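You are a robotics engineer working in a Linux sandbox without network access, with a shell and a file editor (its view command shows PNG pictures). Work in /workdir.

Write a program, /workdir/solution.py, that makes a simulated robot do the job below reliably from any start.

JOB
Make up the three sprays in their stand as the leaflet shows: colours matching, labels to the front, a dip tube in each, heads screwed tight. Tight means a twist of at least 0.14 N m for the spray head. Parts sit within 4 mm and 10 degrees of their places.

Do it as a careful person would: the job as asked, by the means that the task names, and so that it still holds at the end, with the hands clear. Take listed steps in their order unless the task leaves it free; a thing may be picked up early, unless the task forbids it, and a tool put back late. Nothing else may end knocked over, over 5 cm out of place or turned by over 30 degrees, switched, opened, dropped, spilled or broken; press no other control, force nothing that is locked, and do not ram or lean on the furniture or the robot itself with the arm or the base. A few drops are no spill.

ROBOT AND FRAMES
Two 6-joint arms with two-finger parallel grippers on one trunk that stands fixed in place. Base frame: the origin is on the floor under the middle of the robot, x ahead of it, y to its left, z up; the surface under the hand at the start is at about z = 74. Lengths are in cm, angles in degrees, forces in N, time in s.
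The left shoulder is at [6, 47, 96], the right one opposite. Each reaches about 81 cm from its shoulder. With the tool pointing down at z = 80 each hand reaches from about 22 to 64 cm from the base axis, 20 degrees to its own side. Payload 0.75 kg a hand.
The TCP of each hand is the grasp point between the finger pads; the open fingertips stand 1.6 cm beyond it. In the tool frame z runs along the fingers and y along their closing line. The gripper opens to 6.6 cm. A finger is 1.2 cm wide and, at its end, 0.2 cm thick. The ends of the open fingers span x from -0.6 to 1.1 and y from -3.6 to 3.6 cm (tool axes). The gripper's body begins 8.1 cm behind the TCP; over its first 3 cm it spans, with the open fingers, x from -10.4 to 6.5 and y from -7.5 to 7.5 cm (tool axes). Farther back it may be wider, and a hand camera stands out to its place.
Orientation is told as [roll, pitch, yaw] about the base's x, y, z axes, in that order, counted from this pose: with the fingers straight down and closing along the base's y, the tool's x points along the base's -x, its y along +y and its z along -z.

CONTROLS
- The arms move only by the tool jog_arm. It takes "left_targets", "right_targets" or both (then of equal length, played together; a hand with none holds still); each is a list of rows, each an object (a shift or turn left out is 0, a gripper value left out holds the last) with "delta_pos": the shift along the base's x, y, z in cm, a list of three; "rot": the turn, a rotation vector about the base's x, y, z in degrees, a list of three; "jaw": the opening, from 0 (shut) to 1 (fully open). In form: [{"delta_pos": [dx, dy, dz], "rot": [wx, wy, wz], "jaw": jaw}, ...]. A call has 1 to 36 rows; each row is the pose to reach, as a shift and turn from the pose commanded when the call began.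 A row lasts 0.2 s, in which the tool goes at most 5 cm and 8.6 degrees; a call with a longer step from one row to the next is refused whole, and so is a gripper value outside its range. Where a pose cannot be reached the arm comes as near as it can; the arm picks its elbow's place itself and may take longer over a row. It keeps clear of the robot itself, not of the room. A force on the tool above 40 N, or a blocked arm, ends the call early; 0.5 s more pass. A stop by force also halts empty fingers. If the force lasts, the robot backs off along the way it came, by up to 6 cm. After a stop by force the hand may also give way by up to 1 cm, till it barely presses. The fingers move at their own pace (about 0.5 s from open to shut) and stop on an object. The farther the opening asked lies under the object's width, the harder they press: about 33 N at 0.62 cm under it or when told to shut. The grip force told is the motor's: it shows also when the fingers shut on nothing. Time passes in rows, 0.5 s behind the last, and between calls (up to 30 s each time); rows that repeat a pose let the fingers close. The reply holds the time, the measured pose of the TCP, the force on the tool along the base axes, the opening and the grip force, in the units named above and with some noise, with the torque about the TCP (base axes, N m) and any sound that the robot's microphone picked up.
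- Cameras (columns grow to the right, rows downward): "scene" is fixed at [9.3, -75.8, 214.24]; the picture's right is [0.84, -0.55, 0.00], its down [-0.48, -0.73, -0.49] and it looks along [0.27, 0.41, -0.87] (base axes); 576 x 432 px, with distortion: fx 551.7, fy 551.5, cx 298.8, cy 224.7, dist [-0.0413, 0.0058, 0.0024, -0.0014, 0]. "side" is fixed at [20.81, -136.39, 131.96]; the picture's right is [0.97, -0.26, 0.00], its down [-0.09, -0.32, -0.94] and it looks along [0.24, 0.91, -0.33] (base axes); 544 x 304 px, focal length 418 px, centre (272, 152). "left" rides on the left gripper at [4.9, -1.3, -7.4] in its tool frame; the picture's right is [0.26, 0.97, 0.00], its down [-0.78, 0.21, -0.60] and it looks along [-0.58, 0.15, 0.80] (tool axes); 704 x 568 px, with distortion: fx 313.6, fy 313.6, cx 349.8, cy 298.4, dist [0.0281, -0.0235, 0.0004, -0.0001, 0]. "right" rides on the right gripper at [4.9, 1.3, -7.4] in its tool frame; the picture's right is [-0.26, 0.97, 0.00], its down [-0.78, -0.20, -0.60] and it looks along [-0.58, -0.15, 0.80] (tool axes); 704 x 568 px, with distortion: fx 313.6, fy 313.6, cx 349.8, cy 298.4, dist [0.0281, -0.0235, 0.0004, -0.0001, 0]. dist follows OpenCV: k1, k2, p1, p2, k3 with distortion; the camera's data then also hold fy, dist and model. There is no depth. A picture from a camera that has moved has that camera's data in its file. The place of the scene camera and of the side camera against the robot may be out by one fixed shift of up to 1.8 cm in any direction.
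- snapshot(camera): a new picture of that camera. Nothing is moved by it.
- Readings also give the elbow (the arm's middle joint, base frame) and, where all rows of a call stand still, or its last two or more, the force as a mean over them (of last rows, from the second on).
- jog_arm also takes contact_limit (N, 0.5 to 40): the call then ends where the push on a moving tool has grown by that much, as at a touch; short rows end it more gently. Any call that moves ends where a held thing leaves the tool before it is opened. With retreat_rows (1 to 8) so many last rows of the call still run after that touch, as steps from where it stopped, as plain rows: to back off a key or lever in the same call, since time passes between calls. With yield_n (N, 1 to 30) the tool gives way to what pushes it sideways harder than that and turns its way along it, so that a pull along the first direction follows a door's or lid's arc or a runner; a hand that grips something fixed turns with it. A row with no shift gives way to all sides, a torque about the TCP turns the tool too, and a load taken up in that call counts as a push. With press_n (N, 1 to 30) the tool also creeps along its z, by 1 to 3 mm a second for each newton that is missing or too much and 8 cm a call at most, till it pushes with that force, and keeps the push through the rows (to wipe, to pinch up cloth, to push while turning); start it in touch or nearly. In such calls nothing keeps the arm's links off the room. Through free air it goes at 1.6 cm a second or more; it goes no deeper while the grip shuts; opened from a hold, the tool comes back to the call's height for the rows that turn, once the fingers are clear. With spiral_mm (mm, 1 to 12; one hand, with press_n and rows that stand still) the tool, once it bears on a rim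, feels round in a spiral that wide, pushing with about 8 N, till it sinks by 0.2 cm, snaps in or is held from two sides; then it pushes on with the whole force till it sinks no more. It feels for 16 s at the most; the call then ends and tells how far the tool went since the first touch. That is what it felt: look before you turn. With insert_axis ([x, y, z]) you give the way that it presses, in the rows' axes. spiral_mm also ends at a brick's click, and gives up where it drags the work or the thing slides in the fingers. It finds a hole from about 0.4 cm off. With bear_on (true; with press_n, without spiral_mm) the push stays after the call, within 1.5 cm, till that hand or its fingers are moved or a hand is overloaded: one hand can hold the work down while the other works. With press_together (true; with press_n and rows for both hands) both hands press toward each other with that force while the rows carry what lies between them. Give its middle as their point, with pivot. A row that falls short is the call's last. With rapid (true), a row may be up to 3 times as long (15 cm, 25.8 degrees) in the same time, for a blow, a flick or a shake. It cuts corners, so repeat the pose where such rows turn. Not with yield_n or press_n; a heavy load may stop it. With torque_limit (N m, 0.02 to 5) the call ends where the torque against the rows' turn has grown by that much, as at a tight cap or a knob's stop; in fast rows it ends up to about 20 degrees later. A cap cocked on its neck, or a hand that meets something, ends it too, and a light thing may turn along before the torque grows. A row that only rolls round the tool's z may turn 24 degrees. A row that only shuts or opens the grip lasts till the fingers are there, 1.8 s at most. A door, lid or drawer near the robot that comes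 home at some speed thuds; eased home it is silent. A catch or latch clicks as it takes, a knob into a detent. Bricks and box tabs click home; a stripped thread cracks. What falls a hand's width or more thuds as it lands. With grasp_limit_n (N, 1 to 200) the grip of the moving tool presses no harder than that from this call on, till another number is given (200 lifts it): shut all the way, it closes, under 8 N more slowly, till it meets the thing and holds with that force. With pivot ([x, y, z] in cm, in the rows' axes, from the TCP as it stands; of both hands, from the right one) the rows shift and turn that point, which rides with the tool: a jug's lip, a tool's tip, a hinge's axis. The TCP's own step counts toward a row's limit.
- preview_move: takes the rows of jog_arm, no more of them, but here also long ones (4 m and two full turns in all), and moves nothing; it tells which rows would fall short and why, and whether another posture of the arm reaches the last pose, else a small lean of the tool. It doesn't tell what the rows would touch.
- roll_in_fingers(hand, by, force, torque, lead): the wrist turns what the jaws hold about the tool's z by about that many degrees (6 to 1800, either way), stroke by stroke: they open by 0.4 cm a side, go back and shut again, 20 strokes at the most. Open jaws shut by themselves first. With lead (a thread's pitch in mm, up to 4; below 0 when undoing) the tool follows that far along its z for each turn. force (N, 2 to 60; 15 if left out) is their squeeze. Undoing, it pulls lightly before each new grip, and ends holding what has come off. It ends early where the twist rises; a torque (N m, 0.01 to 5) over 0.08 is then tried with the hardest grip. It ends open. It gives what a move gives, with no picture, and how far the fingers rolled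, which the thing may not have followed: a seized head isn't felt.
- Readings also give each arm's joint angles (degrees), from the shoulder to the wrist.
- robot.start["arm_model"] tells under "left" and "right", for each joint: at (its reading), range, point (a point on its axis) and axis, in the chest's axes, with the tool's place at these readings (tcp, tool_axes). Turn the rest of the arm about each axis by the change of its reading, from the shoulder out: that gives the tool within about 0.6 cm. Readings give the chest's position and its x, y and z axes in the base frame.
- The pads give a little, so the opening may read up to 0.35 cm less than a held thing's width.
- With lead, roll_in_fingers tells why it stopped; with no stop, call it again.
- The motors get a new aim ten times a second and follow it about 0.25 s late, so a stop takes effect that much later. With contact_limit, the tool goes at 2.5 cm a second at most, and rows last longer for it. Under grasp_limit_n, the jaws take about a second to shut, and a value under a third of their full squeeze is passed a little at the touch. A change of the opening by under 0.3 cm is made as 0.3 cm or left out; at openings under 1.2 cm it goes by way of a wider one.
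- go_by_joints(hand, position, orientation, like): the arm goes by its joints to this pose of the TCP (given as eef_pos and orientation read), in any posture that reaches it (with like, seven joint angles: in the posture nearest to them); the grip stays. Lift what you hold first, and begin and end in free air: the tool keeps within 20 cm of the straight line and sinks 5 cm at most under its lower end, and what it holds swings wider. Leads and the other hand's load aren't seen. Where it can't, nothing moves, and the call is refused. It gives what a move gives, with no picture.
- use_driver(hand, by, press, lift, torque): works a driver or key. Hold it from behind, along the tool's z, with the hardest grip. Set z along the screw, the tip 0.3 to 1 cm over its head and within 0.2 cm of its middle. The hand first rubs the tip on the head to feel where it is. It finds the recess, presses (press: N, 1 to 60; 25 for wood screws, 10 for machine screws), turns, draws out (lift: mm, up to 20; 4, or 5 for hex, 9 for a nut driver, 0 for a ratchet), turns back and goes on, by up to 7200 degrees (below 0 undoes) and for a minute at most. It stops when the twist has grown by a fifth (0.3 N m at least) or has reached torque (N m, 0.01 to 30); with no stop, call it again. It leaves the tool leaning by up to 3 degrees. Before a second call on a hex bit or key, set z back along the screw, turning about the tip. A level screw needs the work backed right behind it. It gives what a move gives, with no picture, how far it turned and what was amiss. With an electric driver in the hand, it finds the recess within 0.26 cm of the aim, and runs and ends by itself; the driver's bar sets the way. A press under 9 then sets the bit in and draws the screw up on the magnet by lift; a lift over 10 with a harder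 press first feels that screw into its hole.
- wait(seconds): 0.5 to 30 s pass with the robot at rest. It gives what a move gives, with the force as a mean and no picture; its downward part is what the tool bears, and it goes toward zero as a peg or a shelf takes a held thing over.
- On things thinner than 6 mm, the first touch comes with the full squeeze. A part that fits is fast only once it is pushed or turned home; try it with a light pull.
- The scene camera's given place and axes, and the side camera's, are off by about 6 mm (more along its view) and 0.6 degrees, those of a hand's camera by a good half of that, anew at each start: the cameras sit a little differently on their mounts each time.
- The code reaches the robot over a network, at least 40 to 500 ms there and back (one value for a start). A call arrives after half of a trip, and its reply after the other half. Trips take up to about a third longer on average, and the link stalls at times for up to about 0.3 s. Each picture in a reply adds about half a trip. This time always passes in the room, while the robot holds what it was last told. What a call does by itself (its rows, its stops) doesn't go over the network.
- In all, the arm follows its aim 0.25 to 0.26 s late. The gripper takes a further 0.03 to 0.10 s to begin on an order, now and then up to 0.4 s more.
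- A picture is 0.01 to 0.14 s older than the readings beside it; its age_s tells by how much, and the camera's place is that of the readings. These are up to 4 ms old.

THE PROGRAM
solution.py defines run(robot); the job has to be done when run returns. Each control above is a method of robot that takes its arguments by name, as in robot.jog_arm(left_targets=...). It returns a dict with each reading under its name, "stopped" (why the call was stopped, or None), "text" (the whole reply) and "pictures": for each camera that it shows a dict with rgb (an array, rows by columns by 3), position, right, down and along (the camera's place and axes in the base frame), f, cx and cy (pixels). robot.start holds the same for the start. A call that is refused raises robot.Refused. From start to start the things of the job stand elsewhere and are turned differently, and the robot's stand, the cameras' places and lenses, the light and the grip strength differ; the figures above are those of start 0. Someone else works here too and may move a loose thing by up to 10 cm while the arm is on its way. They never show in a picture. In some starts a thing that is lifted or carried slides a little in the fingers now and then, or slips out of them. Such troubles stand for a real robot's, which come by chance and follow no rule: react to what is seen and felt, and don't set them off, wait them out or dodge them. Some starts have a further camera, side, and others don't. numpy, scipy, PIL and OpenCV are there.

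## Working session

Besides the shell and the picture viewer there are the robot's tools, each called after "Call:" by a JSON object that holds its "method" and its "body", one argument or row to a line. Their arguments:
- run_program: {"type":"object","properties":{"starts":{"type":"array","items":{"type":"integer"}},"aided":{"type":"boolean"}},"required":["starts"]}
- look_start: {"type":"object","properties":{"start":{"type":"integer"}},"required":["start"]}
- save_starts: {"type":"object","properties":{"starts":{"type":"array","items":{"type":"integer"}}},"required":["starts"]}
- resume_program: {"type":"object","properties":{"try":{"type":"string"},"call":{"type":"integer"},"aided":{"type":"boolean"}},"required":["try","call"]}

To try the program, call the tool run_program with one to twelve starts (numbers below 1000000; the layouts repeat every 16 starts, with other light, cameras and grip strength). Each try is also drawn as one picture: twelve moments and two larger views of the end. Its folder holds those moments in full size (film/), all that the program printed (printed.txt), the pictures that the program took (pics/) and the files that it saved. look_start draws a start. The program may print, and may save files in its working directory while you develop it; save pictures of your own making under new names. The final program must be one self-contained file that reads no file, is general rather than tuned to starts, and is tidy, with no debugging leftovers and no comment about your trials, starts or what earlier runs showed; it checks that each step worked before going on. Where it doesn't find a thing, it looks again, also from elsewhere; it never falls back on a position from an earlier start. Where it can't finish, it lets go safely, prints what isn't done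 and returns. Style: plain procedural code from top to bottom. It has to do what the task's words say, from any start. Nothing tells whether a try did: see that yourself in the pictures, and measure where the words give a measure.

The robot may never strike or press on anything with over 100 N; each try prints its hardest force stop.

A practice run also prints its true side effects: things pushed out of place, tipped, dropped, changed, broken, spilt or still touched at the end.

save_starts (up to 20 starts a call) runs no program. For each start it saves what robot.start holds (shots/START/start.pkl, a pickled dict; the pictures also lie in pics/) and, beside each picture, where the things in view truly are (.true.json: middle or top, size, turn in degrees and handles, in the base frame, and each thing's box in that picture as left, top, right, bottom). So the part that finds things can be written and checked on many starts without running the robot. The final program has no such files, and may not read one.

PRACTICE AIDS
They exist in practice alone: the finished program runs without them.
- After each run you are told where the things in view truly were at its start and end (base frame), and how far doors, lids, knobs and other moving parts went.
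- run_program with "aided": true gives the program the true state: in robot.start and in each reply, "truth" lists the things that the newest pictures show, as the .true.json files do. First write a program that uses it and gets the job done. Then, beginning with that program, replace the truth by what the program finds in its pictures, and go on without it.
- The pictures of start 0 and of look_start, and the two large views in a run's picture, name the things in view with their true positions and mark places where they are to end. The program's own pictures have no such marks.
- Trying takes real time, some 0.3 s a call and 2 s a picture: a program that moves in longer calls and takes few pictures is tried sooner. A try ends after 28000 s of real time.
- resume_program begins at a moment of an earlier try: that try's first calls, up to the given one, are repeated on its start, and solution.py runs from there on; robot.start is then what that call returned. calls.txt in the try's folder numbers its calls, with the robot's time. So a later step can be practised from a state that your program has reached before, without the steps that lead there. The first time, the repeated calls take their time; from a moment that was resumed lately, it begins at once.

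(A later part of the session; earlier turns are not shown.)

View /workdir/m.png

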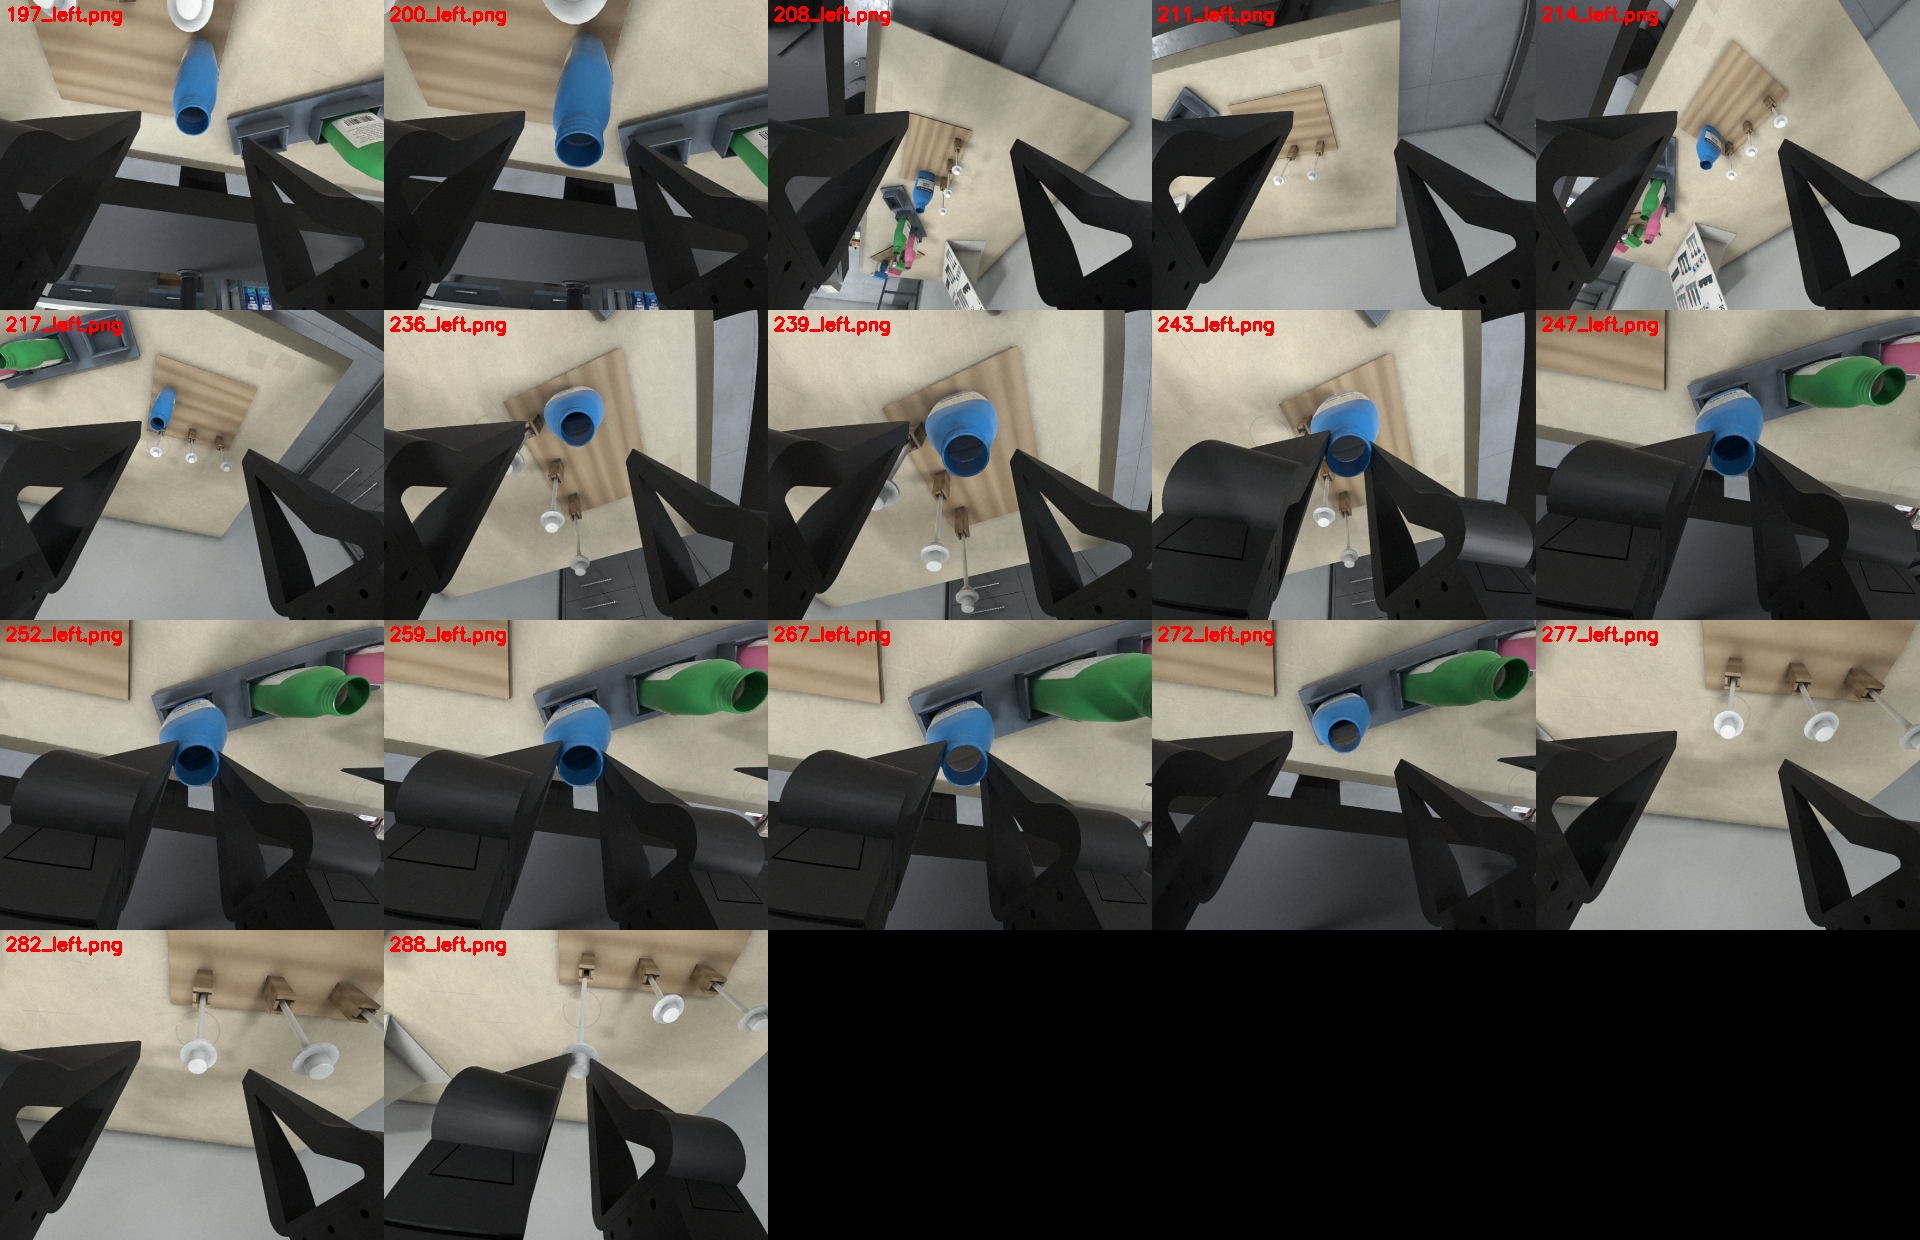

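View /workdir/m2.png

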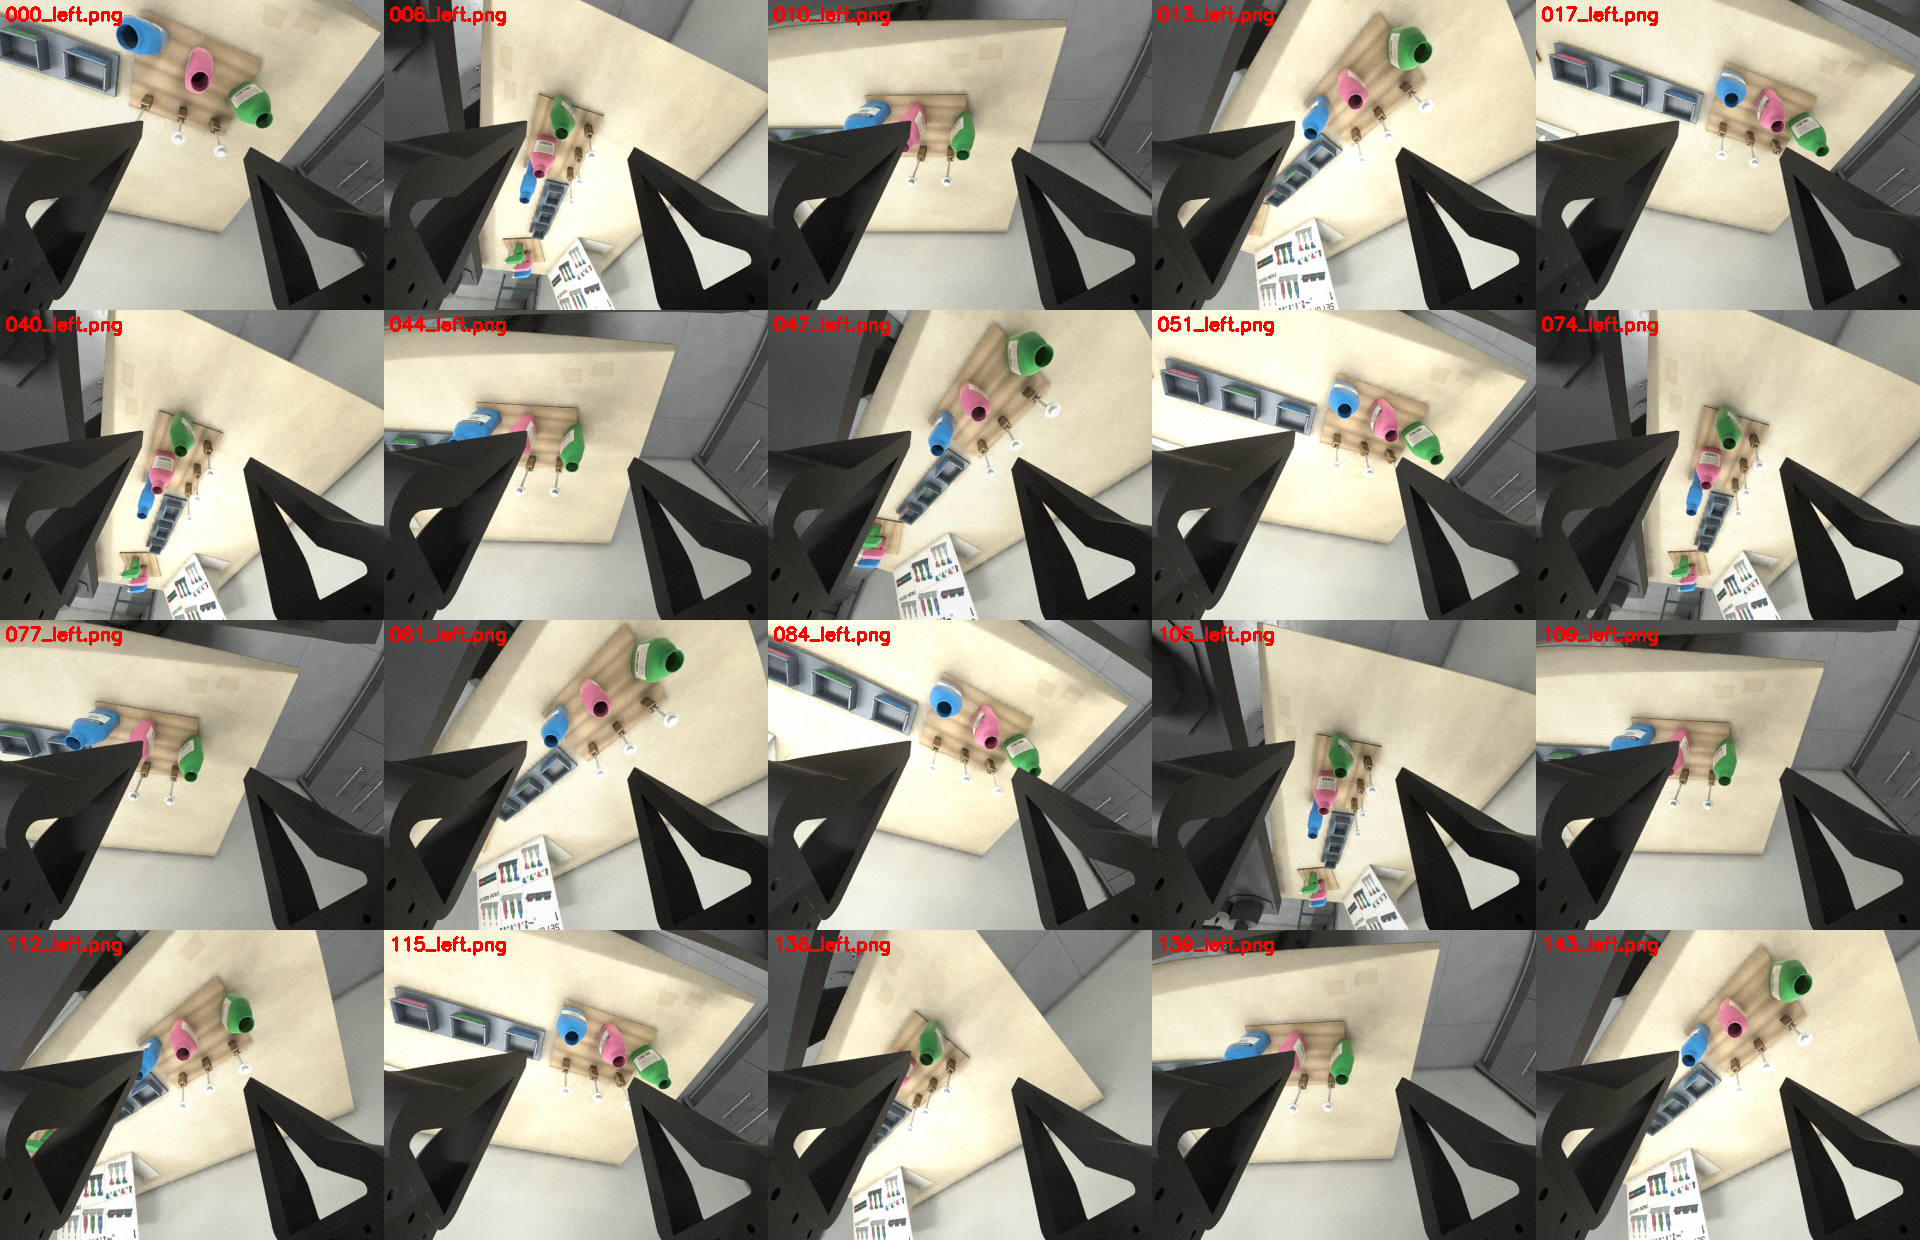

